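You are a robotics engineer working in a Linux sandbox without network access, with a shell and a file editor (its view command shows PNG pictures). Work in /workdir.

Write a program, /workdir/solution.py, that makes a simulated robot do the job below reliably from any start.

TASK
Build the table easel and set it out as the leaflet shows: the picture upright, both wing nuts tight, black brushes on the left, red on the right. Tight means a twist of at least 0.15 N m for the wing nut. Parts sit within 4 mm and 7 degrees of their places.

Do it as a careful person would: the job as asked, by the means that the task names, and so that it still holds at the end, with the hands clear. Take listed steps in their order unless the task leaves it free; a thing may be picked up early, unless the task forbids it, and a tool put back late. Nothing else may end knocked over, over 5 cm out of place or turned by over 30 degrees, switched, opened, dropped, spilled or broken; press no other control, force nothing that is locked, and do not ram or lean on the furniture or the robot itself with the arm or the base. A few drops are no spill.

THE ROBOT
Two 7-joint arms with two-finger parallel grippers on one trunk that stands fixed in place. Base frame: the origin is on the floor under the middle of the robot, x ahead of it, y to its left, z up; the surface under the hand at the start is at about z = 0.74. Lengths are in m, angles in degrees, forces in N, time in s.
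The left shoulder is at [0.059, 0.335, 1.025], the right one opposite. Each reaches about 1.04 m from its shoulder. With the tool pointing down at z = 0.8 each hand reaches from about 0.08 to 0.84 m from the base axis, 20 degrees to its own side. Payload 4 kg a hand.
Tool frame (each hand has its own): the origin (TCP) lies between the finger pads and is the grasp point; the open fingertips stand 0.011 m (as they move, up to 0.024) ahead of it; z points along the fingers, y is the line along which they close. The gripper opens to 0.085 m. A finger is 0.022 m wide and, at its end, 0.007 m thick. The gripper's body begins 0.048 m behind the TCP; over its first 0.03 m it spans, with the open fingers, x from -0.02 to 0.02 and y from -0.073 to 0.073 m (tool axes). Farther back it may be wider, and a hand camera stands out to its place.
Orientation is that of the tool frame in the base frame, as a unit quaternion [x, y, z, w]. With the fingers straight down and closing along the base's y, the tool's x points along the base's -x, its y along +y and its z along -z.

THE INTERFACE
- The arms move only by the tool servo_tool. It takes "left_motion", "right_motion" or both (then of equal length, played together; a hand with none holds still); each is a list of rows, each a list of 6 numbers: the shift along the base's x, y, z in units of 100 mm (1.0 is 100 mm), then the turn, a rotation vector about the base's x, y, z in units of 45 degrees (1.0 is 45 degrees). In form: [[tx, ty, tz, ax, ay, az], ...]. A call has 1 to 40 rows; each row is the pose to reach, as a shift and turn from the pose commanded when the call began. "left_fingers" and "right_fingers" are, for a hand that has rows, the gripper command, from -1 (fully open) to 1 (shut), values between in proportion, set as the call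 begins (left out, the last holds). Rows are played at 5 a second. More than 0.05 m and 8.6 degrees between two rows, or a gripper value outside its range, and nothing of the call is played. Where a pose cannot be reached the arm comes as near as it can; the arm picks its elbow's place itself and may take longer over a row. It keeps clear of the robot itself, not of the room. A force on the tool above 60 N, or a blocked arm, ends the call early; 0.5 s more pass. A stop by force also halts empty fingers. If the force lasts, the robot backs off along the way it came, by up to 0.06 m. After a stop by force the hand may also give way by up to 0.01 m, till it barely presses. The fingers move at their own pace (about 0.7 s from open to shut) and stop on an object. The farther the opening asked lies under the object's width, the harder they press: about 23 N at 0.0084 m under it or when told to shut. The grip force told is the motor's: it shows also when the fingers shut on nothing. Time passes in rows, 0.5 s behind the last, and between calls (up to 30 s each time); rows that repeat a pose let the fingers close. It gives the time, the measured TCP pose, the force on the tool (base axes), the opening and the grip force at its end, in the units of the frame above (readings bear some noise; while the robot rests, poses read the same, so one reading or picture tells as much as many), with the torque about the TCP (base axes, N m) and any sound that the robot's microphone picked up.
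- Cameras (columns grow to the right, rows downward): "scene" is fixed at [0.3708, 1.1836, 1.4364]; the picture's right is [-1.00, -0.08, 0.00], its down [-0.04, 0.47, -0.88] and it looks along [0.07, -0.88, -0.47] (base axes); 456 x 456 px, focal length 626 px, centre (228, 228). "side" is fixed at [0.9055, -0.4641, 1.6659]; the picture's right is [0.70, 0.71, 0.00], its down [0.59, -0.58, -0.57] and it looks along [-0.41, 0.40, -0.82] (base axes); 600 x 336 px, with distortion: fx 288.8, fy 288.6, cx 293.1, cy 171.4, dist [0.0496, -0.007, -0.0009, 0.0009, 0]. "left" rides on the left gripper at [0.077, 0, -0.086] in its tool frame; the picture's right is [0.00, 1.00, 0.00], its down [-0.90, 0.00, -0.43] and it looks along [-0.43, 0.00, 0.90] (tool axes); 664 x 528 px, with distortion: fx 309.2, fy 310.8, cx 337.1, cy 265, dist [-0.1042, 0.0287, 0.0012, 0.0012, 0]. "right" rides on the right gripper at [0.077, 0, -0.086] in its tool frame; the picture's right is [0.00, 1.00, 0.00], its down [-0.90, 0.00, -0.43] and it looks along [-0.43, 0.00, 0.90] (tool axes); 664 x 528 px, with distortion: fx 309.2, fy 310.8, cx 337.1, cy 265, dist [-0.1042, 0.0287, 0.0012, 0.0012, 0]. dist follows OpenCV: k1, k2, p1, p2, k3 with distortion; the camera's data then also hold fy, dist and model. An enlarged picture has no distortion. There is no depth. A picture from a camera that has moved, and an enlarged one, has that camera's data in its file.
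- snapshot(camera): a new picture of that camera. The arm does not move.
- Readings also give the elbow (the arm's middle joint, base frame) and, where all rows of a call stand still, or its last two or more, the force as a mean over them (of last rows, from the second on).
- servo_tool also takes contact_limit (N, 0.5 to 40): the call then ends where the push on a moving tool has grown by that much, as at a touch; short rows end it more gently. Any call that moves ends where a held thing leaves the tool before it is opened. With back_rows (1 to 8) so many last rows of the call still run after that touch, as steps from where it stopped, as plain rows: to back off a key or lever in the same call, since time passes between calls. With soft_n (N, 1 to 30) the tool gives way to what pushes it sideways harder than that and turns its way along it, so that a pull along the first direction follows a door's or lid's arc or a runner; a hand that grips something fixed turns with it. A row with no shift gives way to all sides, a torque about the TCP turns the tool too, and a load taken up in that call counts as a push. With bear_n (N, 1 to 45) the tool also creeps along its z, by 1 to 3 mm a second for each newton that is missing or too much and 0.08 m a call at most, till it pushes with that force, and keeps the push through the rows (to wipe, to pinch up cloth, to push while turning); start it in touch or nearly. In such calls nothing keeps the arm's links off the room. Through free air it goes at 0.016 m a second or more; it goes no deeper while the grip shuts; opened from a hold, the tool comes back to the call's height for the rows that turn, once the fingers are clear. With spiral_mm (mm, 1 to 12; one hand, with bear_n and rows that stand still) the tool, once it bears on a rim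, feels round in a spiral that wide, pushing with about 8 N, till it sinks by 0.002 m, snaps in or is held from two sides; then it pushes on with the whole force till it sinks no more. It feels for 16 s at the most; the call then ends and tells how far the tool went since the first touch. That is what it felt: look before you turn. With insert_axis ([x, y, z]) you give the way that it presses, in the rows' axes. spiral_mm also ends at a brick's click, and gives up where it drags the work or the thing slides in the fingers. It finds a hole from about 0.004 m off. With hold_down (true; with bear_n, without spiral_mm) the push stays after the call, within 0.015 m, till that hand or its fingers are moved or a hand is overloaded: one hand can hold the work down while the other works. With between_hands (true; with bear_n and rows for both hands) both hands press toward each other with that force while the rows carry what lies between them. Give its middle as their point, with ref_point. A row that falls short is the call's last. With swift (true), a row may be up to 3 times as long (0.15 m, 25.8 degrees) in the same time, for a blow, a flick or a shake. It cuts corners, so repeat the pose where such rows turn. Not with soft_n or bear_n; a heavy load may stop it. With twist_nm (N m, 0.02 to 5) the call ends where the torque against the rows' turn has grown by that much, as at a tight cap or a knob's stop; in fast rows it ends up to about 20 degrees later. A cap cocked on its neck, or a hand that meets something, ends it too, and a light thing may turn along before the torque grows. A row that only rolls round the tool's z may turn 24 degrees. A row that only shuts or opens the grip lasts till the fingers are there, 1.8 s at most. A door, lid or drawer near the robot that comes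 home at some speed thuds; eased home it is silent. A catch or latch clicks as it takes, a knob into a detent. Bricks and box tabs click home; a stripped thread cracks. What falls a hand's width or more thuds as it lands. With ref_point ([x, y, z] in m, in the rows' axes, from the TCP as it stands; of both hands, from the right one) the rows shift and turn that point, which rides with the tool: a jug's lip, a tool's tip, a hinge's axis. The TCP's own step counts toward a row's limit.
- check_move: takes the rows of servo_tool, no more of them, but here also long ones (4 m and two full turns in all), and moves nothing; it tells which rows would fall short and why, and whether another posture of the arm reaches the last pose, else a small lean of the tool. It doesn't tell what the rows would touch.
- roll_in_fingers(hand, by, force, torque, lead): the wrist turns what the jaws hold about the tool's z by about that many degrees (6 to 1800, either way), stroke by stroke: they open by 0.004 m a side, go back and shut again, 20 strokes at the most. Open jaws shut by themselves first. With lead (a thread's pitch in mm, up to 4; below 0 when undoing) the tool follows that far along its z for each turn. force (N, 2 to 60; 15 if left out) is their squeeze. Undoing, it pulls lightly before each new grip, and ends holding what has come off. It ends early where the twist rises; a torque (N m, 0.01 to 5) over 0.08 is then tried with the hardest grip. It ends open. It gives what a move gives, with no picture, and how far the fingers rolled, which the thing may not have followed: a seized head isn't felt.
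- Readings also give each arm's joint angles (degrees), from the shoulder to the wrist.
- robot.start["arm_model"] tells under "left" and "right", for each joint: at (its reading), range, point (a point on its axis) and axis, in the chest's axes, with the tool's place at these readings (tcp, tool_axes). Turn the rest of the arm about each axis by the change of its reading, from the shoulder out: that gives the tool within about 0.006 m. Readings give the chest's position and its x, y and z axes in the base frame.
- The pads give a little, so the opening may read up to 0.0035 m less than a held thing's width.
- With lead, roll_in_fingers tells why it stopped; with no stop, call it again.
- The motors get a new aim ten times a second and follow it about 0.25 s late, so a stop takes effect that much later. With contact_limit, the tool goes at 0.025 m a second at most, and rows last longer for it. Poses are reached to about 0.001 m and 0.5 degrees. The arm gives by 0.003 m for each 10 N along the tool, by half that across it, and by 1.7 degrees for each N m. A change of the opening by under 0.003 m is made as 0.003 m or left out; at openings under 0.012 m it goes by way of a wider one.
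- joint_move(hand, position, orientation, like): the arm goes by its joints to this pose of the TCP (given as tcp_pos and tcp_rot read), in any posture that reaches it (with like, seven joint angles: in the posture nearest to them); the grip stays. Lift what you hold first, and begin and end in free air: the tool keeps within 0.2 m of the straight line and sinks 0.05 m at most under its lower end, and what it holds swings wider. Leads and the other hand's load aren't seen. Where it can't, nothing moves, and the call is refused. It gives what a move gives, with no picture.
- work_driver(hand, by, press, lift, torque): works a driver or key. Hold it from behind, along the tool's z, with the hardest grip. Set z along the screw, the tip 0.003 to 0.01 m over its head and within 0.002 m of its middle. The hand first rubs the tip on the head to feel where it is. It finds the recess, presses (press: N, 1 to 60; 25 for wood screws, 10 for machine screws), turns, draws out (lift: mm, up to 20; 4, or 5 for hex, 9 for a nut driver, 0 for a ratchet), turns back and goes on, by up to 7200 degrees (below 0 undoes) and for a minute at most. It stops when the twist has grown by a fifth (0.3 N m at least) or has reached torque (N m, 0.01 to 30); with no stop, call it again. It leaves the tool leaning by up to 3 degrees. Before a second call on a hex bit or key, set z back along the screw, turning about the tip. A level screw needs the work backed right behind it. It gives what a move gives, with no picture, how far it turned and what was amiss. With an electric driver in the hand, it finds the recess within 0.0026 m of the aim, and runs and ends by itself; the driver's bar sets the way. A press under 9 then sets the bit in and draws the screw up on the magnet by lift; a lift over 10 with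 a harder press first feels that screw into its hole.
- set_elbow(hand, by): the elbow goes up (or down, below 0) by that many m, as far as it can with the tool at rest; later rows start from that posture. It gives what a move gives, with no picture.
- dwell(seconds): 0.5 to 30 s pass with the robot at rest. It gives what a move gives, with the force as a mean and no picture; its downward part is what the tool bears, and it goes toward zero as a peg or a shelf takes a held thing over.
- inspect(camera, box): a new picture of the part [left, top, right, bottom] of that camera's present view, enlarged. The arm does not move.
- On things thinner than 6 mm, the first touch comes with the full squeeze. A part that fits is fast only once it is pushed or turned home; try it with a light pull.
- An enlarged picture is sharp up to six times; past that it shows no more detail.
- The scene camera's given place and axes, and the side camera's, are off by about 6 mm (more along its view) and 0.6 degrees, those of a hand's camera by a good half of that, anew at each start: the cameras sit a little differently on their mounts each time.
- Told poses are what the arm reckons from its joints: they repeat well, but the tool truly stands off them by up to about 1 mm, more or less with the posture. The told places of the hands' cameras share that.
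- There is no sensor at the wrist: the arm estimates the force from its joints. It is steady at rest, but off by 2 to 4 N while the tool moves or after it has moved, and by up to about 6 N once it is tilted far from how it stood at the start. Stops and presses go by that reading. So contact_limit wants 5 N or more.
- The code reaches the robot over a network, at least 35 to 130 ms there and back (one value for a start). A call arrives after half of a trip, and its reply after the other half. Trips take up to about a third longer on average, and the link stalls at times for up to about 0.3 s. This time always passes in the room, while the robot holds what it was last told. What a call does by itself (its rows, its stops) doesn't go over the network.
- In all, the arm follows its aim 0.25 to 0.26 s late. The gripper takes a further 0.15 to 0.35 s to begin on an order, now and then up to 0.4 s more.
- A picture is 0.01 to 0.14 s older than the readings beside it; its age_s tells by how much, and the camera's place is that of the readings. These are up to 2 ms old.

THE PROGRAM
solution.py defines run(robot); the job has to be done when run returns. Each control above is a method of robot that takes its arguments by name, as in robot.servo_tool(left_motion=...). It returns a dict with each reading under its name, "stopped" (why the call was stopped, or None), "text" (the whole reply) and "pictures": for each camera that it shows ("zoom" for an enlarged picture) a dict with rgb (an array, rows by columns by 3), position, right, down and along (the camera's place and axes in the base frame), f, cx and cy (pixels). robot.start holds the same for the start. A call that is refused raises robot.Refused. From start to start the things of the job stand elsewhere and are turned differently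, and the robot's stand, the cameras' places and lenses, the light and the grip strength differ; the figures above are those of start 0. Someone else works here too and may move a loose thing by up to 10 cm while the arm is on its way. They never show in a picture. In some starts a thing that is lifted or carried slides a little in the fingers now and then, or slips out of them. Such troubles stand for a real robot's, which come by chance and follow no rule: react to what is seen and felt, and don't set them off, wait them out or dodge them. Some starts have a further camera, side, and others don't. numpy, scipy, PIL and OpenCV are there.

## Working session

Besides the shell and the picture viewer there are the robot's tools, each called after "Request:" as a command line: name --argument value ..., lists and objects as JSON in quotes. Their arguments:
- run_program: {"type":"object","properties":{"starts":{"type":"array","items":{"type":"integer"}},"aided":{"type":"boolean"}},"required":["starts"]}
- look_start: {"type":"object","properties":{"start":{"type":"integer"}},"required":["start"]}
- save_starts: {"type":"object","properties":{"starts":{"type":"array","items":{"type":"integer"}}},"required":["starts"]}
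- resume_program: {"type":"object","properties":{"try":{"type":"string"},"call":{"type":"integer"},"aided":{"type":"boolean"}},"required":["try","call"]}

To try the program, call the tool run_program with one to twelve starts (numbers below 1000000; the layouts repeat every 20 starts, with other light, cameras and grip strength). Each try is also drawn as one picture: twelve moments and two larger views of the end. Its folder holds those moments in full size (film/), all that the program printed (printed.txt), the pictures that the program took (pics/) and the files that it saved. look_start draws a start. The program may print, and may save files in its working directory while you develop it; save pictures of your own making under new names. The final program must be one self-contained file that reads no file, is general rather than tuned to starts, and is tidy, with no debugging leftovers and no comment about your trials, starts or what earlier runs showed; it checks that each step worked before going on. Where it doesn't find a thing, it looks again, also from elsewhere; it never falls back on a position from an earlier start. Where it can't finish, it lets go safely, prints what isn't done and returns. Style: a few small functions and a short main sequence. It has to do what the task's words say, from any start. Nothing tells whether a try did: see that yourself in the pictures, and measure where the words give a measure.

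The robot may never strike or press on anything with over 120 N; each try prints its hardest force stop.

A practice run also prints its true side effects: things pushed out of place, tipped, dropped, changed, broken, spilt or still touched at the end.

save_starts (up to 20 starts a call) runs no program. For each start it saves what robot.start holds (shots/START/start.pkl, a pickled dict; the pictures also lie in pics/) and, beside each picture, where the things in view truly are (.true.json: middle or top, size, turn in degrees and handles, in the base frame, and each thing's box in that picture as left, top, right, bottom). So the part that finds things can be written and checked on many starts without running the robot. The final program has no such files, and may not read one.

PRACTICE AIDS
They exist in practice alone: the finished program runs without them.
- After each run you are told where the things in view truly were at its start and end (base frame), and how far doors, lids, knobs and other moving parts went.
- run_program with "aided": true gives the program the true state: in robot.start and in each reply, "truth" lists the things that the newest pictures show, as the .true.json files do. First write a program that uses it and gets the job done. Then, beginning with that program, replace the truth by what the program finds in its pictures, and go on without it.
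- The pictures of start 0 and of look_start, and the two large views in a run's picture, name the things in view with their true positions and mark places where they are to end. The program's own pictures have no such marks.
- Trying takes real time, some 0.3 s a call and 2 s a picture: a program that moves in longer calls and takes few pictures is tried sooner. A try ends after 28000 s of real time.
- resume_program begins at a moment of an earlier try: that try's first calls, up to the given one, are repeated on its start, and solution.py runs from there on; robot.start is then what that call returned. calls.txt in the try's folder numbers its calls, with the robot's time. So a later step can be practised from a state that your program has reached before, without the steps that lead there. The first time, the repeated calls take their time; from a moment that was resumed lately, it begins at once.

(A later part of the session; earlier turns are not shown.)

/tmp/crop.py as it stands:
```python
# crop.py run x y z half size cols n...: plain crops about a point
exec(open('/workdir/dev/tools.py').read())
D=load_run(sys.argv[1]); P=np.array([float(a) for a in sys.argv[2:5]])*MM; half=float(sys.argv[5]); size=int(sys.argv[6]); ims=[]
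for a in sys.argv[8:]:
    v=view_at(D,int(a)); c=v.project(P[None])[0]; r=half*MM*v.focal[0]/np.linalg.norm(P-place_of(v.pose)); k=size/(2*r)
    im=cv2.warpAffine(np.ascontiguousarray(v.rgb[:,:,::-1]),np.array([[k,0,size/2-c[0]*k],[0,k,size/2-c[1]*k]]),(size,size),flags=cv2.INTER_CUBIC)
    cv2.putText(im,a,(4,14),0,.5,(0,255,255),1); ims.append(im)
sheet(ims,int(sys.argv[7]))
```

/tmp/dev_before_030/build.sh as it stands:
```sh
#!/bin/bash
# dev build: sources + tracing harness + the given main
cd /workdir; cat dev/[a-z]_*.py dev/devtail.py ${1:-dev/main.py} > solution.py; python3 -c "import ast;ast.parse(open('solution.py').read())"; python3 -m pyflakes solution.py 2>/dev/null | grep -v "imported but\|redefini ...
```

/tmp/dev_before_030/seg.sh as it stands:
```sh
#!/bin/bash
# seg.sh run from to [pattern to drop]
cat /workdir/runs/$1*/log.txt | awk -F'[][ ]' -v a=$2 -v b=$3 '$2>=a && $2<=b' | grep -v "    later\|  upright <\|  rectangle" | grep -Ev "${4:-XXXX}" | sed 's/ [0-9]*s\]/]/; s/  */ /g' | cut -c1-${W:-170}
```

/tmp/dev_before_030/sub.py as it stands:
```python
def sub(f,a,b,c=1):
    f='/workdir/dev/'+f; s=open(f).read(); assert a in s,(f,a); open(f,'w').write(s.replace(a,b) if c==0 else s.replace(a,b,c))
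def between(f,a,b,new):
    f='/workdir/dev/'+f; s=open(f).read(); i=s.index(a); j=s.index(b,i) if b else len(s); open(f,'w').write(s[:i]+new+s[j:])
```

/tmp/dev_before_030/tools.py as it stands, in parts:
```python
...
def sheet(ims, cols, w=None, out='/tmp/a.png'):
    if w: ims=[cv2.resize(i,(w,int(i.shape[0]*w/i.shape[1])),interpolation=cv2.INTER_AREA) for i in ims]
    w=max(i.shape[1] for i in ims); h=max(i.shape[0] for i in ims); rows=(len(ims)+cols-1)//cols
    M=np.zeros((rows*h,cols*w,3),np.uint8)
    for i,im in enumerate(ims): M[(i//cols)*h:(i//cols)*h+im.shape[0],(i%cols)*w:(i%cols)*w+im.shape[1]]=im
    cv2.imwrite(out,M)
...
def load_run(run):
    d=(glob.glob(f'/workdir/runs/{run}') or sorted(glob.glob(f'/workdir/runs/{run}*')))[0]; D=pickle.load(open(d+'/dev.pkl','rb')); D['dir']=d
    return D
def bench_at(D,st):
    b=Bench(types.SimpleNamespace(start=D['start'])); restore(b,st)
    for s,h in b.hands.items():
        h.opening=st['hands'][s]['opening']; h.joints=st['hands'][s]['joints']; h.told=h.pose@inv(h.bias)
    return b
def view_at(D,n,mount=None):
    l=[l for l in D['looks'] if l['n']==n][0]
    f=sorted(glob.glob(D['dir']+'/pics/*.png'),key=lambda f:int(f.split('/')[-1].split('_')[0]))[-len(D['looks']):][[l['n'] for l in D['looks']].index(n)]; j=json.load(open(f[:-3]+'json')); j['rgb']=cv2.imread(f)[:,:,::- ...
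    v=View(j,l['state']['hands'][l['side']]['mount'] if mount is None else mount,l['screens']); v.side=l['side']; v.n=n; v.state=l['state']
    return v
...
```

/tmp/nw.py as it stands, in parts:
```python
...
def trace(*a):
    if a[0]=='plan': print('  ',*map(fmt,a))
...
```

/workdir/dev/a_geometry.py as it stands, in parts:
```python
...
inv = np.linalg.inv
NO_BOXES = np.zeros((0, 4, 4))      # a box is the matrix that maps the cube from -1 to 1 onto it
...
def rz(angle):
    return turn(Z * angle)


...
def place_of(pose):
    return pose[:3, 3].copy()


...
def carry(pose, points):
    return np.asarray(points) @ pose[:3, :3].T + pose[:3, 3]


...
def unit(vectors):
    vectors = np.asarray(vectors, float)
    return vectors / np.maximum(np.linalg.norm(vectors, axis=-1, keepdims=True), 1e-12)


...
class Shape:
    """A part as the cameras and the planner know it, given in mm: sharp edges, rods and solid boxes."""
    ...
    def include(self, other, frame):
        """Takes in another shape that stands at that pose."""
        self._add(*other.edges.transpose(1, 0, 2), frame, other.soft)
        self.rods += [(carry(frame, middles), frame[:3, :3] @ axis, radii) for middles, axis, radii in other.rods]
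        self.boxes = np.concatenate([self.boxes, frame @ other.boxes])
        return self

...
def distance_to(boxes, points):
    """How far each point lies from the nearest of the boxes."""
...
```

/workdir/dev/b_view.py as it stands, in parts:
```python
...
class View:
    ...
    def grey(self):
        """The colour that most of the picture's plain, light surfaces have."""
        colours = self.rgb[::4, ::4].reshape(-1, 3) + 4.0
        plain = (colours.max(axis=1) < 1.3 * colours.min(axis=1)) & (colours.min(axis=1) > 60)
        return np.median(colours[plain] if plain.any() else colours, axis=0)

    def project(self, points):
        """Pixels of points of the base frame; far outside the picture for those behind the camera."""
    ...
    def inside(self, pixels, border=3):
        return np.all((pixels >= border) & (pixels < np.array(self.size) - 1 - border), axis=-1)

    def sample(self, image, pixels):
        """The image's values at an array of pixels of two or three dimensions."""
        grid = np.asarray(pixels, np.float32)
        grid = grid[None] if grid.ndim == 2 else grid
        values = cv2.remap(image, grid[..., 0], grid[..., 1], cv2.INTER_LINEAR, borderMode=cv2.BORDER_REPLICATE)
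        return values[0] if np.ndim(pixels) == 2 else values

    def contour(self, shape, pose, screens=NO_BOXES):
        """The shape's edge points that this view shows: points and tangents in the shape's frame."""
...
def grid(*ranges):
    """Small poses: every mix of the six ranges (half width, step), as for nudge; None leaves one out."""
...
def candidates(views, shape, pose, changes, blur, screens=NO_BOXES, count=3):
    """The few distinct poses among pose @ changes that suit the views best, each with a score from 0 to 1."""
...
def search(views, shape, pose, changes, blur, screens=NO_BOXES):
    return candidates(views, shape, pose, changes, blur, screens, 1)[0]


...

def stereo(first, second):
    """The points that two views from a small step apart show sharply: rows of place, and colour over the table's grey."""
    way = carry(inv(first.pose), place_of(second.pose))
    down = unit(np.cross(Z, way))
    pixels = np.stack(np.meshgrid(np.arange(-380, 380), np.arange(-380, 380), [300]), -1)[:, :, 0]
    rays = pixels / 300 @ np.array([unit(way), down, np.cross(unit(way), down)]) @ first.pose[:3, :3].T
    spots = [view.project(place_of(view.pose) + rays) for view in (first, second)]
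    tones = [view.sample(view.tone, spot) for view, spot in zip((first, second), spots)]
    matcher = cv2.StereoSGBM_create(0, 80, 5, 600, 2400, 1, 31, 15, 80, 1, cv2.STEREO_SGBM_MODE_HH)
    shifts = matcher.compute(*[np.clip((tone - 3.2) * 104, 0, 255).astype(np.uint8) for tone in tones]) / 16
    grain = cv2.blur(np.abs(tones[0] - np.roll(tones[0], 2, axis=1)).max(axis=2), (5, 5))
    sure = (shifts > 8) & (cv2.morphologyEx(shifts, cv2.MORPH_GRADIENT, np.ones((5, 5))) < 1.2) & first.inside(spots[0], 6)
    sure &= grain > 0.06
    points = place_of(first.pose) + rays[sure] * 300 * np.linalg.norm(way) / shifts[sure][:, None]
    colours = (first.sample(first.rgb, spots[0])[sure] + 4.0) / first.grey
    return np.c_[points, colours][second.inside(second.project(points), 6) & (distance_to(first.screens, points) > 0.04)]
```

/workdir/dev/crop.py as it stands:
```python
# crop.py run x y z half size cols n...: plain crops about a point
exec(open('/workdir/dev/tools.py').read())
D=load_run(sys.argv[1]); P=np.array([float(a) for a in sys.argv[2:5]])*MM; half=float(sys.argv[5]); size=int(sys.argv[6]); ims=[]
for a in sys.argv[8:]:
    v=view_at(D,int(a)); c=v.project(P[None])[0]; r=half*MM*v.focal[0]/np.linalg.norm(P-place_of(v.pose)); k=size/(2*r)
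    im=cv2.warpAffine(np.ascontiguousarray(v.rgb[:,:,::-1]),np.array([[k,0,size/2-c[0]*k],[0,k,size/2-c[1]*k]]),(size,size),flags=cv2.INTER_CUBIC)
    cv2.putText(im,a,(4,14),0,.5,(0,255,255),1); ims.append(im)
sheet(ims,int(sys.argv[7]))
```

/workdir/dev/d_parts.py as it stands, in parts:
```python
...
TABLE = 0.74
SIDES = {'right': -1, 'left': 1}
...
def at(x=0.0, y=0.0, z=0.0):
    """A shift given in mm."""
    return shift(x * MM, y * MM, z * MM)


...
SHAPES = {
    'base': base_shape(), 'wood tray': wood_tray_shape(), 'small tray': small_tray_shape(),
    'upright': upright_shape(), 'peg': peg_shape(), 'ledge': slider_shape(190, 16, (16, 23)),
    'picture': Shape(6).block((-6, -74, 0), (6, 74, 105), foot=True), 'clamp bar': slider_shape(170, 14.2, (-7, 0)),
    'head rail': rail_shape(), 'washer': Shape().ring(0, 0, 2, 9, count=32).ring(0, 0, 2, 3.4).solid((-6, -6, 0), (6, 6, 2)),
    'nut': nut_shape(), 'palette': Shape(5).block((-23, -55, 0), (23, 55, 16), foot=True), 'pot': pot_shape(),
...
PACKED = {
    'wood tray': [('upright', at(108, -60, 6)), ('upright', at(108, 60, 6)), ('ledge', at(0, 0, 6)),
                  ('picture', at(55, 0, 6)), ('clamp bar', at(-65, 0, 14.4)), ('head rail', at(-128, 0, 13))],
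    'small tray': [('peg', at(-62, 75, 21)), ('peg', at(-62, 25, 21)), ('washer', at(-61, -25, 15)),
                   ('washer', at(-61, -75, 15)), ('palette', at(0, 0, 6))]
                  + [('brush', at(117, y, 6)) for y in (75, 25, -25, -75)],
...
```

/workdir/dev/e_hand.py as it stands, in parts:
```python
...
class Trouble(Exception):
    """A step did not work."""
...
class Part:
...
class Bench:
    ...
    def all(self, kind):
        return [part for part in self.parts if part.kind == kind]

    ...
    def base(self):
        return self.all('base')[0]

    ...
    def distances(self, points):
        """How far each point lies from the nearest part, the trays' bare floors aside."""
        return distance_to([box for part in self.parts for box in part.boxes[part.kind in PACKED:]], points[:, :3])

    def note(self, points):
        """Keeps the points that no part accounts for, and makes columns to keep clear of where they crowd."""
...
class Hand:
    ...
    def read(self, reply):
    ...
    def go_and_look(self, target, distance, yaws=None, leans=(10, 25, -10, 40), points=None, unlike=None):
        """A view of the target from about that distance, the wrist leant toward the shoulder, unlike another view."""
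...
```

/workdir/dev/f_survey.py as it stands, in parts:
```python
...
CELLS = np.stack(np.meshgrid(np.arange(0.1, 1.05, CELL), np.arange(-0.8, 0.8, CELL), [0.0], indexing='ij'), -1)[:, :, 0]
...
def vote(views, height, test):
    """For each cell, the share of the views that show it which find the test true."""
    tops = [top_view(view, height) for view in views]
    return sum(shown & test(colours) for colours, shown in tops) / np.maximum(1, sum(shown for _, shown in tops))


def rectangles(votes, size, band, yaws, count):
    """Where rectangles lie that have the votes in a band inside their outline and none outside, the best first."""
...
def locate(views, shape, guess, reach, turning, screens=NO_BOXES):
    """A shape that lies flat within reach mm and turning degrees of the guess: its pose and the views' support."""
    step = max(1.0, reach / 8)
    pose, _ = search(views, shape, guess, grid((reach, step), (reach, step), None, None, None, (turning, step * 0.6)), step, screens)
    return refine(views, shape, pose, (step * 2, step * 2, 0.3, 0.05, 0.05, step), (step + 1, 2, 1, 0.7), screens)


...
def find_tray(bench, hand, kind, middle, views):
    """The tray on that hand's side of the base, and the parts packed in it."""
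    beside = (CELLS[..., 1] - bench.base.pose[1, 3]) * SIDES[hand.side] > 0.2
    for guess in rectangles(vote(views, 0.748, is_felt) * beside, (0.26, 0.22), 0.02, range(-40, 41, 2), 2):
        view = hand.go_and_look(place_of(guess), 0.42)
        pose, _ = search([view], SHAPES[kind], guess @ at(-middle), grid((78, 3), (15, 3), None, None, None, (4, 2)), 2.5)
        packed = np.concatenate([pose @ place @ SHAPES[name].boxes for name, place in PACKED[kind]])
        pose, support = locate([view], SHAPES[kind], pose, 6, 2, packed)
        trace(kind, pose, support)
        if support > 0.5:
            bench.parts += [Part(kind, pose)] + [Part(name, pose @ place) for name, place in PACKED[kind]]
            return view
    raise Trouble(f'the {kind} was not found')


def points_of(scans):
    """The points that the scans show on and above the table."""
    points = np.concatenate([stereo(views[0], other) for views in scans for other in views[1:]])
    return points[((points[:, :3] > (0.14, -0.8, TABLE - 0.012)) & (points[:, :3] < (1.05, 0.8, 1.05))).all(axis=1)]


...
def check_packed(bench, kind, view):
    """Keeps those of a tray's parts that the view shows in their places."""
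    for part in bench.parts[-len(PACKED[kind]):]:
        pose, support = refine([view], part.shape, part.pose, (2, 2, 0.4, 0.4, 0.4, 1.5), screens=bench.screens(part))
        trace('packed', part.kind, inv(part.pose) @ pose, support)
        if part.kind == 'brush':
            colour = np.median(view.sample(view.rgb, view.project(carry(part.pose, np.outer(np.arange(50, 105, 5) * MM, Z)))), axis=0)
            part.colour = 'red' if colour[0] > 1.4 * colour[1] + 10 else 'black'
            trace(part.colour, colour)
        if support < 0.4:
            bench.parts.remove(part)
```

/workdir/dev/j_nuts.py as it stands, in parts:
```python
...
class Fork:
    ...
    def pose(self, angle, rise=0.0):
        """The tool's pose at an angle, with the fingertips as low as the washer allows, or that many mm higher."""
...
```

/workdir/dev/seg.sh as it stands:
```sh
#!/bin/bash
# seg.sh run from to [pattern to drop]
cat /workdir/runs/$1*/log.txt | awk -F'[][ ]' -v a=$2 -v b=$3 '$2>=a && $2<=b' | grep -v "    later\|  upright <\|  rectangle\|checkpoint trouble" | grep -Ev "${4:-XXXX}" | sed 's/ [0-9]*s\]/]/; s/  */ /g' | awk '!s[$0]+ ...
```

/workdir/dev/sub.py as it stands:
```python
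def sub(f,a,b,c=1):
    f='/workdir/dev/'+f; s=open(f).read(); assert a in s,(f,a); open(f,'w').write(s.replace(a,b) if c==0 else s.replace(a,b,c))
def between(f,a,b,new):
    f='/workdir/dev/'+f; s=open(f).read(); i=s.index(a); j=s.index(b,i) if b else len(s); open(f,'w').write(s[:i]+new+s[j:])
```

View /tmp/a.png

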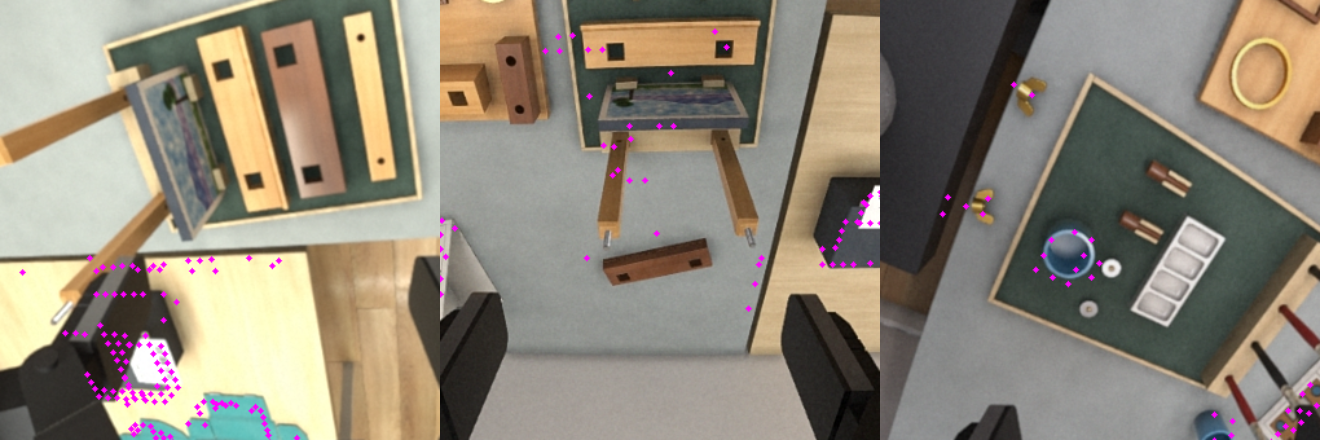

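```bash
cd /workdir; cat > /tmp/st.py <<'EOF'
exec(open('/workdir/dev/tools.py').read())
def stereo3(first, second, third):
    way = carry(inv(first.pose), place_of(second.pose))
    down = unit(np.cross(Z, way))
    pixels = np.stack(np.meshgrid(np.arange(-380, 380), np.arange(-380, 380), [300]), -1)[:, :, 0]
    rays = pixels / 300 @ np.array([unit(way), down, np.cross(unit(way), down)]) @ first.pose[:3, :3].T
    spots = [view.project(place_of(view.pose) + rays) for view in (first, second)]
    tones = [view.sample(view.tone, spot) for view, spot in zip((first, second), spots)]
    matcher = cv2.StereoSGBM_create(0, 80, 5, 600, 2400, 1, 31, 15, 80, 1, cv2.STEREO_SGBM_MODE_HH)
    shifts = matcher.compute(*[np.clip((tone - 3.2) * 104, 0, 255).astype(np.uint8) for tone in tones]) / 16
    points = place_of(first.pose) + rays * 300 * np.linalg.norm(way) / np.maximum(shifts, 1)[..., None]
    grain = cv2.blur(np.abs(tones[0] - np.roll(tones[0], 2, axis=1)).max(axis=2), (5, 5))
    p3 = third.project(points)
    misfit = cv2.blur(np.abs(tones[0] - third.sample(third.tone, p3)).max(axis=2), (5, 5))
    sure = (shifts > 8) & (cv2.morphologyEx(shifts, cv2.MORPH_GRADIENT, np.ones((5, 5))) < 1.2) & first.inside(spots[0], 6) & (grain > 0.06)
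    colours = (first.sample(first.rgb, spots[0])[sure] + 4.0) / first.grey
    P=points[sure]
    return np.c_[P, colours, misfit[sure], grain[sure], third.inside(p3[sure],6)][second.inside(second.project(P), 6) & (distance_to(first.screens, P) > 0.04)]
tiles=[]
for run,n in (('032_start59',302),('032_start57',359)):
    D=load_run(run); b=bench_at(D,D['states'][n]); st=D['states'][n]; vs=[view_at(D,l['n'],st['hands'][l['side']]['mount']) for l in D['looks'][:12]]
    P=np.concatenate([stereo3(vs[i],vs[i+j],vs[i+3-j]) for i in (0,3,6,9) for j in (1,2)]); P=P[((P[:, :3] > (0.14, -0.8, TABLE - 0.012)) & (P[:, :3] < (1.05, 0.8, 1.05))).all(axis=1)]
    b=bench_at(D,D['states'][min(D['states'])]); d=b.distances(P); print(run,len(P),'on parts misfit pct',np.percentile((P[:,6]/(P[:,7]+.03))[d<.003],[25,50,75,90]))
    for keep in (np.ones(len(P),bool),P[:,6]<0.7*(P[:,7]+.03)):
        b.note(P[keep,:6]); im=np.zeros((460,800,3),np.uint8); Q=P[keep]; Q=Q[np.argsort(Q[:,2])]
        im[np.clip(((1.05-Q[:,0])*500).astype(int),0,459),np.clip(((.8-Q[:,1])*500).astype(int),0,799)]=cv2.applyColorMap(np.uint8(np.clip((Q[:,2]-.73)/.09,0,1)*255),cv2.COLORMAP_JET)[:,0]
        for x in b.clutter: cv2.rectangle(im,(int((.8-x[1,3])*500-3),int((1.05-x[0,3])*500-3)),(int((.8-x[1,3])*500+3),int((1.05-x[0,3])*500+3)),(255,255,255),1)
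        tiles.append(im[:,:700]); print(len(b.clutter))
cv2.imwrite('/tmp/a.png',np.vstack([np.hstack(tiles[:2]),np.hstack(tiles[2:])]))
EOF
python3 /tmp/st.py
```

```text
032_start59 314501 on parts misfit pct [0.22 0.37 0.63 1.01]
589
492
032_start57 340659 on parts misfit pct [0.19 0.28 0.43 0.67]
579
520
```

View /tmp/a.png

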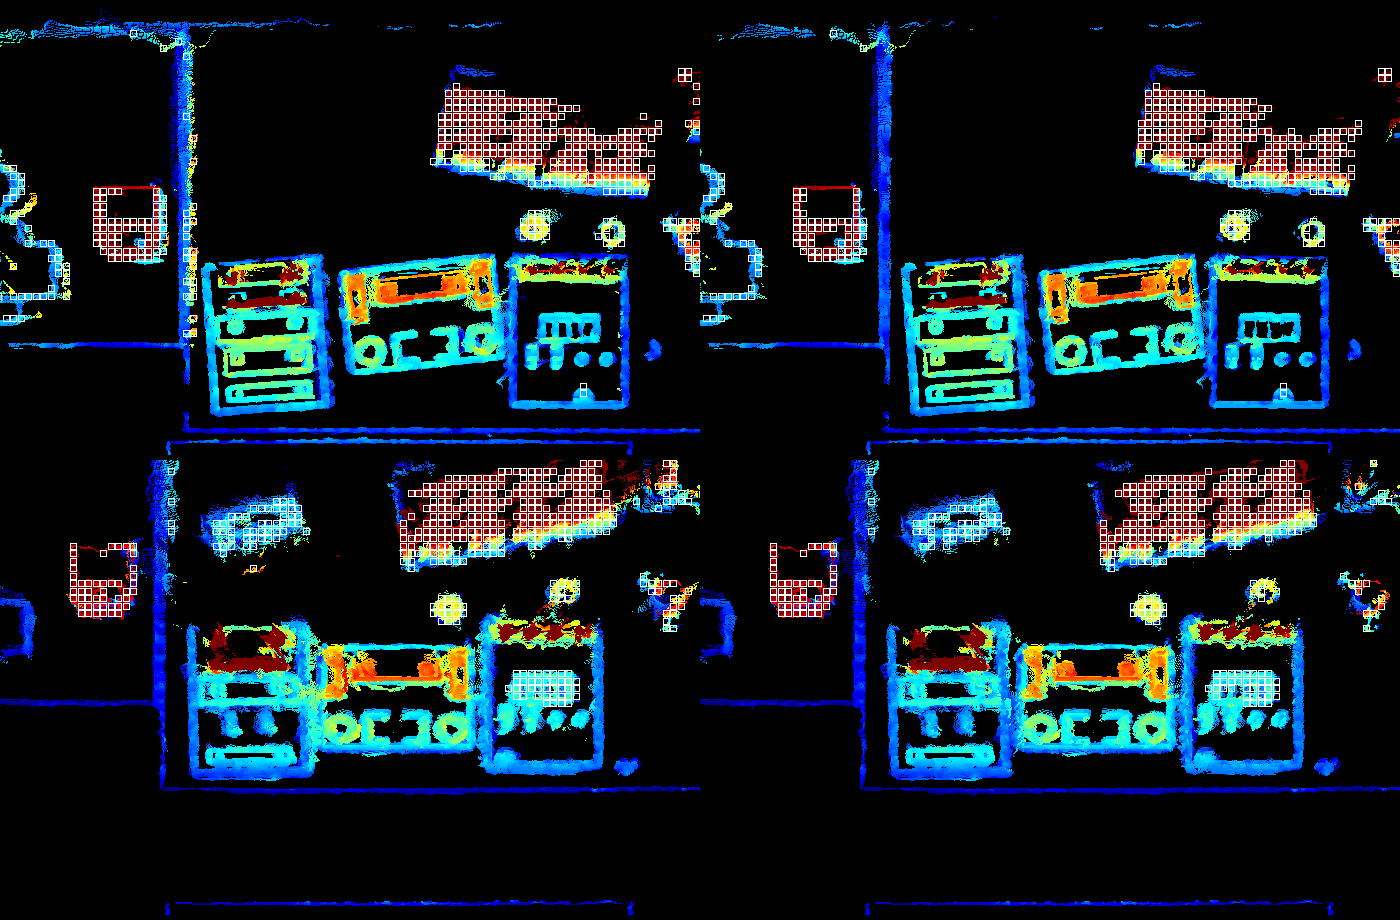

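```bash
cd /workdir; python3 - <<'EOF'
exec(open('/workdir/dev/sub.py').read())
between('b_view.py','def stereo(','    way = carry','''def stereo(first, second, third):
    """The points that two views from a small step apart show sharply and that a third bears out.

    Gives rows of place, and colour over the table's grey."""
''')
between('b_view.py',"    grain = cv2.blur(np.abs(tones[0] - np.roll",None,'''    points = place_of(first.pose) + rays * 300 * np.linalg.norm(way) / np.maximum(shifts, 1)[..., None]
    grain, misfit = (cv2.blur(np.abs(tones[0] - other).max(axis=2), (5, 5))
                     for other in (np.roll(tones[0], 2, axis=1), third.sample(third.tone, third.project(points))))
    sure = (shifts > 8) & (cv2.morphologyEx(shifts, cv2.MORPH_GRADIENT, np.ones((5, 5))) < 1.2) & first.inside(spots[0], 6)
    sure &= (grain > 0.06) & (misfit < 0.7 * grain + 0.02)
    points, colours = points[sure], (first.sample(first.rgb, spots[0])[sure] + 4.0) / first.grey
    return np.c_[points, colours][second.inside(second.project(points), 6) & (distance_to(first.screens, points) > 0.04)]
''')
sub('f_survey.py',"[stereo(views[0], other) for views in scans for other in views[1:]]","[stereo(views[0], *others) for views in scans for others in (views[1:], views[:0:-1])]")
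EOF
tail -22 dev/b_view.py | head -8; grep -A22 "^def search" dev/b_view.py; grep -A14 "def contour" dev/b_view.py; for s in 53 57 42; do grep "packed palette" runs/032_start$s/log.txt; done; cat > /tmp/pal.py <<'EOF'
exec(open('/workdir/dev/tools.py').read())
import re
ims=[]
for s in (53,57,42,45):
    run='032_start%d'%s; D=load_run(run); n=int(re.search(r'\[(\d+) \d+s\] packed palette',open(D['dir']+'/log.txt').read())[1]); v=view_at(D,n); b=bench_at(D,D['states'][min(D['states'])]); P=b.all('small tray')[0].pose@at(0,0,6)
    c=v.project(place_of(P)[None])[0]; k=3.5; im=cv2.resize(np.ascontiguousarray(v.rgb[:,:,::-1]),None,fx=k,fy=k,interpolation=cv2.INTER_CUBIC)
    for u,w in v.project(carry(P,v.contour(SHAPES['palette'],P,NO_BOXES)[0])): cv2.circle(im,(int(((u+.5)*k-.5)*16),int(((w+.5)*k-.5)*16)),14,(255,0,255),-1,cv2.LINE_AA,4)
    ims.append(cv2.getRectSubPix(im,(340,340),tuple(map(float,c*k))))
sheet(ims,4)
EOF
dev/build.sh; python3 /tmp/pal.py
```

```text
    return best, support


def stereo(first, second, third):
    """The points that two views from a small step apart show sharply and that a third bears out.

    Gives rows of place, and colour over the table's grey."""
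    way = carry(inv(first.pose), place_of(second.pose))
def search(views, shape, pose, changes, blur, screens=NO_BOXES):
    return candidates(views, shape, pose, changes, blur, screens, 1)[0]


def edge_errors(view, shape, pose, reach, screens):
    """How far the picture's edges lie off the shape's, in mm, and how that changes with its pose, the camera's and its size."""
    points, tangents = view.contour(shape, pose, screens)
    if len(points) < 2:
        return np.zeros(0), np.zeros((0, 13)), np.zeros(0), np.zeros(0, bool)
    pixels, normals, scale = view.trace(pose, points, tangents)
    offset, strength = view.find_edges(pixels, normals, np.maximum(reach * scale, 2))
    steps = [nudge(step) for step in 0.01 * np.eye(6)]
    poses = [pose @ step for step in steps] + [view.pose @ inv(step) @ inv(view.pose) @ pose for step in steps]
    middle, growth = points.mean(axis=0), 1 + 0.01 * MM / np.linalg.norm(points.std(axis=0))
    poses.append(pose @ shift(*middle) @ np.diag([growth, growth, growth, 1]) @ shift(*-middle))
    slopes = np.stack([((view.project(carry(other, points)) - pixels) * normals).sum(axis=1) for other in poses], 1)
    return offset / scale, 100 * slopes / scale[:, None], np.hypot(0.12, 0.3 / scale), strength > 0.05


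def refine(views, shape, pose, spread, reaches=(3, 2, 1, 0.7), screens=NO_BOXES, fingers=None):
    """Fits the pose to the views' edges; spread is how far off it may be, in mm and degrees, as for nudge.

    Given the shape of the fingers in the views, it fits the mount that they share too. Gives the pose and
    def contour(self, shape, pose, screens=NO_BOXES):
        """The shape's edge points that this view shows: points and tangents in the shape's frame."""
        eye = place_of(self.pose)
        points, tangents, facing = shape.contour(carry(inv(pose), eye))
        world = carry(pose, points)
        index = np.flatnonzero(facing & self.inside(self.project(world)))
        index = index[~hidden(eye, world[index], np.concatenate([pose @ shape.boxes, self.screens, screens]))]
        return points[index], tangents[index]

    def trace(self, pose, points, tangents):
        """Pixels of edge points, the edges' normals in the picture, and the pixels that a mm makes there."""
        pixels = self.project(carry(pose, points))
        along = unit(self.project(carry(pose, points + 0.2 * MM * tangents)) - pixels)
        scale = self.focal[0] * MM / np.linalg.norm(carry(pose, points) - place_of(self.pose), axis=-1)
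        return pixels, along[..., ::-1] * (1, -1), scale
[83 160s] packed palette <0.5 0.6 0.0|-0.0 -0.1 -0.1> 0.411
[59 109s] packed palette <-1.2 0.8 -0.0|-0.0 -0.0 0.1> 0.389
[75 145s] packed palette <0.1 0.3 0.1|-0.1 -0.1 -0.2> 0.789
```

View /tmp/a.png

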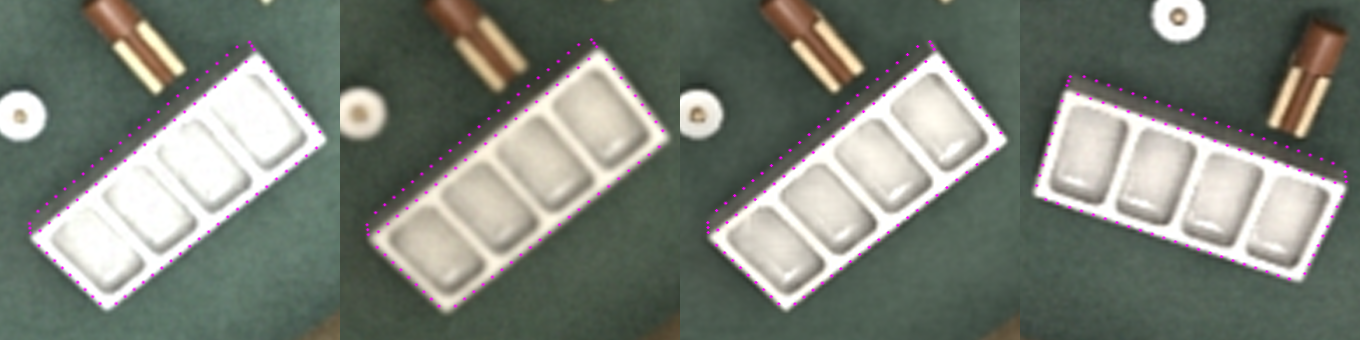

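```bash
cd /workdir; sed -n '/^def refine/,/^def stereo/p' dev/b_view.py | tail -n +5 | grep -v '^$'; grep -A22 "^def candidates" dev/b_view.py; grep -h "group palette\|held palette\|seated2* palette" runs/03*/log.txt | awk '{printf "%s %s; ",$3,$NF}'
```

```text
    the share of the shape's edges that the views bear out."""
    spread = np.maximum(np.r_[spread, np.repeat((3, 0.5), 3) * bool(fingers), 0.2], 1e-3)
    total, support = np.zeros(13), 0.0
    for reach in reaches:
        found = [edge_errors(view, shape, pose @ nudge(total[:6]), reach, screens) for view in views]
        for view in views if fingers else ():
            found.append(edge_errors(view, fingers, view.told @ inv(CAMERA), reach, NO_BOXES))
            found[-1][1][:, [0, 1, 2, 3, 4, 5, 12]] = 0
        errors, slopes, noise, seen = map(np.concatenate, zip(*found))
        if len(errors) < 6:
            return pose, 0.0
        trust = seen / noise ** 2 * min(1, (60 if fingers else 12) * len(views) / len(errors))
        step = np.zeros(13)
        for width in [0.7] * 3 + [0.3] * 5:
            weights = trust / (1 + ((errors - slopes @ step) / np.maximum(width * reach, 1.5 * noise)) ** 2) ** 2
            step = np.linalg.solve(slopes.T @ (slopes * weights[:, None]) + np.diag(spread ** -2),
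                                   slopes.T @ (weights * errors) - total / spread ** 2)
        total[:12] += step[:12]
        if fingers:
            views[0].mount += step[6:12]
        support = np.mean(seen & (np.abs(errors - slopes @ step) < 0.25 + 1.5 * noise))
    return pose @ nudge(total[:6]), support
def backing(views, shape, pose, rival, screens):
    """The share of the shape's edges that the views bear out, among those that a rival pose would have elsewhere."""
    errors, slopes, noise, seen = map(np.concatenate, zip(*[edge_errors(view, shape, pose, 0.7, screens) for view in views]))
    change = inv(pose) @ rival
    telling = np.abs(slopes[:, :6] @ np.r_[place_of(change) / MM, turn_of(change)]) > 1
    return (seen & (np.abs(errors) < 0.25 + 1.5 * noise))[telling].sum() / max(telling.sum(), 10)
def relocate(views, shape, pose, spread, changes, screens=NO_BOXES):
    """Like refine, but it also tries whether the shape has made one of the changes."""
    best, support = refine(views, shape, pose, spread, screens=screens)
    for guess, _ in candidates(views, shape, pose, changes, 1.2, screens) if support < 0.97 else ():
        other, better = refine(views, shape, guess, spread, (2, 1, 0.7), screens)
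        if better > support and backing(views, shape, other, best, screens) > backing(views, shape, best, other, screens) + 0.25:
            best, support = other, better
    return best, support
def stereo(first, second, third):
def candidates(views, shape, pose, changes, blur, screens=NO_BOXES, count=3):
    """The few distinct poses among pose @ changes that suit the views best, each with a score from 0 to 1."""
    scores = np.mean([view.contrast(shape, pose, changes, blur, screens) for view in views], axis=0)
    corners = np.einsum('mij,nj->mni', changes[:, :3], np.c_[corners_of(shape.boxes[:2]), np.ones(8 * len(shape.boxes[:2]))])
    found = []
    while len(found) < count and scores.max() >= 0:
        best = scores.argmax()
        found.append((pose @ changes[best], scores[best]))
        scores[np.linalg.norm(corners - corners[best], axis=2).max(axis=1) < 2.5 * blur * MM] = -1
    return found


def search(views, shape, pose, changes, blur, screens=NO_BOXES):
    return candidates(views, shape, pose, changes, blur, screens, 1)[0]


def edge_errors(view, shape, pose, reach, screens):
    """How far the picture's edges lie off the shape's, in mm, and how that changes with its pose, the camera's and its size."""
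    points, tangents = view.contour(shape, pose, screens)
    if len(points) < 2:
        return np.zeros(0), np.zeros((0, 13)), np.zeros(0), np.zeros(0, bool)
    pixels, normals, scale = view.trace(pose, points, tangents)
    offset, strength = view.find_edges(pixels, normals, np.maximum(reach * scale, 2))
group 1; held 0.961; held 0.896; held 0.909; held 0.948; seated 0.935; group 0.208; group 0.167; group 1; held 0.961; held 0.922; held 0.935; held 0.926; seated 0.922; group 1; held 0.906; held 0.887; held 0.943; held 0.925; seated 1; group 0.974; held 0.87; held 0.909; held 0.948; held 0.922; held 0.971; seated 1; seated 0.727; seated2 0.994; group 0.974; held 0.883; held 0.883; held 0.909; held 0.853; seated 1; seated 0.705; seated2 1; group 0.987; held 0.948; held 0.974; held 0.961; held 0.956; seated 0.985; seated 0.893; 
```

```bash
cd /workdir; python3 - <<'EOF'
exec(open('/workdir/dev/sub.py').read())
between('f_survey.py',"    beside = (CELLS","def points_of(","""    beside = (CELLS[..., 1] - bench.base.pose[1, 3]) * SIDES[hand.side] > 0.2
    full = Shape().include(SHAPES[kind], np.eye(4))
    for name, place in PACKED[kind]:
        full.include(SHAPES[name], place)
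    for guess in rectangles(vote(views, 0.748, is_felt) * beside, (0.26, 0.22), 0.02, range(-40, 41, 2), 2):
        view = hand.go_and_look(place_of(guess), 0.42)
        guesses = candidates([view], full, guess @ at(-middle), grid((78, 3), (15, 3), None, None, None, (4, 2)), 2.5, count=5)
        pose, support = max((locate([view], full, pose, 6, 2) for pose, _ in guesses), key=lambda fit: fit[1])
        trace(kind, pose, support)
        if support > 0.55:
            bench.parts += [Part(kind, pose)] + [Part(name, pose @ place) for name, place in PACKED[kind]]
            return view
    raise Trouble(f'the {kind} was not found')


""")
sub('f_survey.py',"        if support < 0.4:\n            bench.parts.remove(part)","        if support < 0.3:\n            bench.parts.remove(part)")
EOF
dev/build.sh; cat > /tmp/tr.py <<'EOF'
exec(open('/workdir/dev/tools.py').read())
import re
for d in sorted(glob.glob('/workdir/runs/03[02]_*')):
    run=d.split('/')[-1]; D=load_run(run); log=open(d+'/log.txt').read(); out=[]
    for kind,middle in (('wood tray',-35),('small tray',-23)):
        m=re.search(r'rectangle <(\S+) (\S+) \S+\|\S+ \S+ (\S+)> \S+\n(?:.*rectangle.*\n)?(?:.*\* .*\n)*\[(\d+) \d+s\] %s <(\S+) (\S+)'%kind,log); guess=at(float(m[1]),float(m[2]),740)@rz(float(m[3])); view=view_at(D,int(m[4]))
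        full = Shape().include(SHAPES[kind], np.eye(4))
        for name, place in PACKED[kind]: full.include(SHAPES[name], place)
        t=time.time(); g=candidates([view], full, guess @ at(-middle), grid((78, 3), (15, 3), None, None, None, (4, 2)), 2.5, count=5)
        f=sorted([(round(float(s),2),round(p[0,3]*1000-float(m[5]))) for p,s in (locate([view], full, pose, 6, 2) for pose, _ in g)],reverse=True)
        out.append('%s / %s'%(f[0],next((x for x in f if abs(x[1]-f[0][1])>3),None)))
    print(run[-2:],*out,'%.0fs'%(time.time()-t),flush=True)
EOF
python3 /tmp/tr.py
```

```text
32 (0.83, 0) / None (0.85, 0) / None 1s
34 (0.84, 0) / None (0.84, 0) / None 1s
38 (0.88, 0) / None (0.89, 0) / None 1s
41 (0.71, 0) / None (0.88, 0) / None 1s
42 (0.87, 0) / None (0.89, 0) / None 1s
45 (0.69, 0) / None (0.88, 0) / None 1s
46 (0.69, 0) / None (0.91, 0) / None 1s
49 (0.85, 0) / None (0.6, 0) / None 1s
53 (0.85, 39) / None (0.85, 0) / None 1s
54 (0.67, 0) / None (0.76, 0) / None 1s
55 (0.75, 0) / None (0.68, 0) / None 1s
56 (0.7, 0) / None (0.81, 0) / None 1s
57 (0.67, 0) / None (0.67, 0) / None 1s
59 (0.69, 1) / None (0.76, 0) / None 1s
```

```bash
cd /workdir; dev/seg.sh 032_start46 150 310 "creep|group|  \* servo_tool TOUCH" | cut -c1-150 | head -70
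```

```text
[150] peck 0
[157] shove -1.85 7.09 [-0.26 0.56 -0.87] [-0.07 -1.3 -1.09]
[159] held peg <-0.3 -0.1 -0.1|0.0 -0.3 0.0> 0.739
[178] shove 0.0511 23.8 [-0.66 -0.27 -3.18] [-1.32 0.77 -5.54]
[184] TROUBLE peg the peg is not where it was
[188] TROUBLE peg there is no room for the hand
[189] seated peg <0.2 0.8 -0.1|0.0 -0.2 -0.3> 0.825
[189] === checkpoint done peg
[189] plan peg 5.13 11 right <-22.9 6.3 17.2|-3.8 162.7 -28.7> <0.0 0.0 0.0|45.0 0.0 0.0>
[201] gripped 14 14 [ 0.9 1.5 -2. ]
[203] held peg <-0.2 0.0 0.2|-0.0 -0.4 -0.1> 0.646
[205] held peg <-0.0 0.0 0.0|-0.0 -0.3 -0.1> 0.723
[207] === checkpoint hover peg
[208] hold left 1.73 0.06 <-1.5 2.6 230.4|142.5 -82.3 31.6>
[213] holding 5.7 [ 2.6 4. 33.4] <3.6 -5.2 -0.3|-1.0 -1.0 0.1>
[215] aside [ 16.65 -10.15 -18.44]
[217] held peg <-0.1 0.0 0.0|-0.0 -0.3 -0.1> 0.723
[220] lined <0.6 -0.6 1.9|-0.0 0.4 -0.1>
[221] peck 0
[227] shove -1.11 -0.984 [0.04 0.01 0.19] [ 0.06 -1.09 -0.31]
[229] held peg <-0.1 0.0 0.1|-0.0 -0.5 -0.1> 0.625
[245] shove -1.83 -1.36 [-0.01 0.25 0.07] [-0.18 1.95 0.21]
[251] TROUBLE peg the peg is not where it was
[262] seated2 peg <0.8 -0.7 -2.5|0.0 -0.3 0.0> 0.429
[267] recognise peg <569.4 -91.5 740.0|0.0 0.0 0.0> <579.3 -97.7 796.6|3.3 3.3 -85.8> 0.415 0.332 [0.36 0.27 0.41 0.33 0.38 0.41]
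[285] recognise peg <540.0 -130.0 740.0|0.0 0.0 90.0> <541.4 -139.2 770.2|-0.0 -3.2 0.7> 0.319 0.654 [0.23 0.28 0.32 0.3 0.26 0.3 ]
[290] recognise peg <516.0 -52.0 740.0|0.0 0.0 45.0> <516.4 -51.5 768.1|-0.2 0.1 106.7> 0.955 0.235 [0.95 0.69 0.93 0.43 0.42 0.41]
[290] plan peg inf 0
[290] plan peg 8.9 26 right <-8.1 0.0 20.0|-180.0 0.0 -0.3> <453.3 -44.2 765.8|0.0 0.0 120.0>
[298] gripped 13.5 14 [ 0.8 0.3 -2. ]
[300] held peg <-0.1 0.0 0.1|-0.0 -0.3 -0.0> 1
[302] held peg <-0.1 -0.0 0.1|0.0 -0.3 -0.0> 1
[304] feed 2.19 <-0.4 -0.4 2.2|-0.1 -0.1 -0.1>
[306] === checkpoint set down peg
[306] plan peg 5.68 16 right <-19.4 0.0 21.8|178.5 -0.0 23.5> <0.0 0.0 0.0|30.0 0.0 0.0>
```

```bash
cd /workdir; sed -i 's/        if support > 0.55:\n            bench.parts += \[Part(kind, pose)\]//' dev/f_survey.py; python3 - <<'EOF'
exec(open('/workdir/dev/sub.py').read())
sub('f_survey.py',"if support > 0.55:","if support > 0.5:")
EOF
dev/seg.sh 032_start46 207 251 "creep|  \* servo_tool TOUCH" | grep "group\|servo" | cut -c1-200 | head -12; dev/seg.sh 032_start46 310 366 "creep|group|  \* servo_tool TOUCH|held" | cut -c1-150 | head -30; grep -h "holding" runs/032*/log.txt | cut -d' ' -f3- | tr -s ' ' | head -20; python3 dev/crop.py 032_start46 590 -88 815 45 330 4 214 218 229 259
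```

```text
[210] group base 4 inf <0.1 1.6 -0.3|0.1 -0.1 -0.1> 0.669
[210] group base 4 inf <0.0 0.1 -0.2|0.0 -0.0 -0.0> 0.673
[218] group base 4 inf <-0.1 -1.7 0.7|-0.0 0.1 0.1> 0.741
[218] group base 4 0.085 <0.0 -0.2 -0.1|-0.0 0.0 0.2> 0.505
[314] gripped 14 14 [-0.9 -0.3 -1.8]
[320] === checkpoint hover peg
[321] hold left 1.74 0.06 <-1.5 2.6 230.4|142.5 -82.3 31.6>
[326] holding 5.7 [ 3.2 3. 33.1] <4.7 -6.9 -0.7|-1.4 -1.2 0.2>
[328] aside [-16.96 -20.74 -1.5 ]
[333] lined <0.4 -0.4 1.7|-0.5 0.3 -0.2>
[336] peck 0
[342] shove -1.34 -0.215 [-0.04 0.3 -0.05] [-0.19 0.62 -0.55]
[359] shove -0.149 -1.01 [ 0.19 -0.11 0.78] [0.48 1.21 2.67]
[365] TROUBLE peg the peg is not where it was
holding 5.7 [ 6.3 2.9 32.2] <8.6 -2.7 1.8|-0.7 -2.3 0.0>
holding 5.7 [ 5.4 3. 32.1] <6.1 -4.4 1.6|-1.3 -1.9 0.1>
holding 5.6 [ 2.4 -3.7 33.9] <4.4 3.1 -0.2|0.6 -1.3 0.3>
holding 5.6 [ 5.4 4.1 33.9] <5.6 -4.1 0.4|-0.6 -1.4 0.4>
holding 5.7 [ 3.4 4.1 31.6] <5.7 -7.9 -0.5|-1.9 -1.5 0.2>
holding 5.7 [ 2.6 4. 33.4] <3.6 -5.2 -0.3|-1.0 -1.0 0.1>
holding 5.7 [ 3.2 3. 33.1] <4.7 -6.9 -0.7|-1.4 -1.2 0.2>
holding 5.6 [ 7.4 -1.4 32.2] <7.2 -1.6 0.3|-0.4 -2.0 0.1>
holding 5.6 [ 6.1 -0.6 32. ] <9.5 -1.1 1.3|-0.3 -2.6 0.0>
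holding 5.5 [ 6. 1.9 33.1] <2.3 -0.0 -0.1|0.1 -0.8 0.2>
holding 5.5 [ 7.6 2.5 33.5] <2.9 -0.9 -0.5|-0.2 -0.8 0.3>
holding 5.5 [ 4.7 -1. 33.6] <1.4 0.9 0.0|-0.0 -0.4 -0.1>
holding 5.5 [ 4.8 -3. 35. ] <2.6 1.7 0.0|0.4 -0.8 -0.3>
holding 5.7 [ 6.2 -0.3 34. ] <2.7 1.5 -0.1|0.0 -0.7 -0.1>
holding 5.7 [ 5.7 1.2 33.2] <6.5 -2.4 1.0|-0.5 -1.7 0.5>
holding 5.7 [ 5.7 2.9 32.5] <6.8 -1.5 1.5|-0.4 -1.8 0.2>
holding 5.6 [ 6.2 -0.9 33.4] <2.1 1.3 -1.8|0.3 -0.7 -0.1>
holding 5.6 [ 5. -0.4 33.9] <2.8 1.1 -1.9|-0.1 -0.6 -0.1>Traceback (most recent call last):
  File "/workdir/dev/crop.py", line 5, in <module>
    v=view_at(D,int(a)); c=v.project(P[None])[0]; r=half*MM*v.focal[0]/np.linalg.norm(P-place_of(v.pose)); k=size/(2*r)
  File "<string>", line 101, in view_at
IndexError: list index out of range
```

```bash
cd /workdir; cat dev/crop.py; python3 - <<'EOF'
import pickle
D=pickle.load(open('/workdir/runs/032_start46/dev.pkl','rb')); print([(l['n'],l['side'][0]) for l in D['looks'] if 200<l['n']<370])
EOF
```

```text
# crop.py run x y z half size cols n...: plain crops about a point
exec(open('/workdir/dev/tools.py').read())
D=load_run(sys.argv[1]); P=np.array([float(a) for a in sys.argv[2:5]])*MM; half=float(sys.argv[5]); size=int(sys.argv[6]); ims=[]
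for a in sys.argv[8:]:
    v=view_at(D,int(a)); c=v.project(P[None])[0]; r=half*MM*v.focal[0]/np.linalg.norm(P-place_of(v.pose)); k=size/(2*r)
    im=cv2.warpAffine(np.ascontiguousarray(v.rgb[:,:,::-1]),np.array([[k,0,size/2-c[0]*k],[0,k,size/2-c[1]*k]]),(size,size),flags=cv2.INTER_CUBIC)
    cv2.putText(im,a,(4,14),0,.5,(0,255,255),1); ims.append(im)
sheet(ims,int(sys.argv[7]))
[(203, 'r'), (205, 'r'), (206, 'r'), (210, 'l'), (215, 'r'), (217, 'r'), (218, 'r'), (229, 'r'), (259, 'r'), (262, 'r'), (265, 'r'), (267, 'r'), (270, 'r'), (271, 'r'), (273, 'r'), (275, 'r'), (278, 'r'), (285, 'r'), (288, 'r'), (290, 'r'), (293, 'r'), (300, 'r'), (302, 'r'), (309, 'r'), (316, 'r'), (318, 'r'), (319, 'r'), (323, 'l'), (328, 'r'), (330, 'r'), (331, 'r'), (344, 'r')]
```

```bash
cd /workdir; python3 dev/crop.py 032_start46 582 -88 815 45 330 4 215 218 229 259 328 331 344 271
```

```text
(no output)
```

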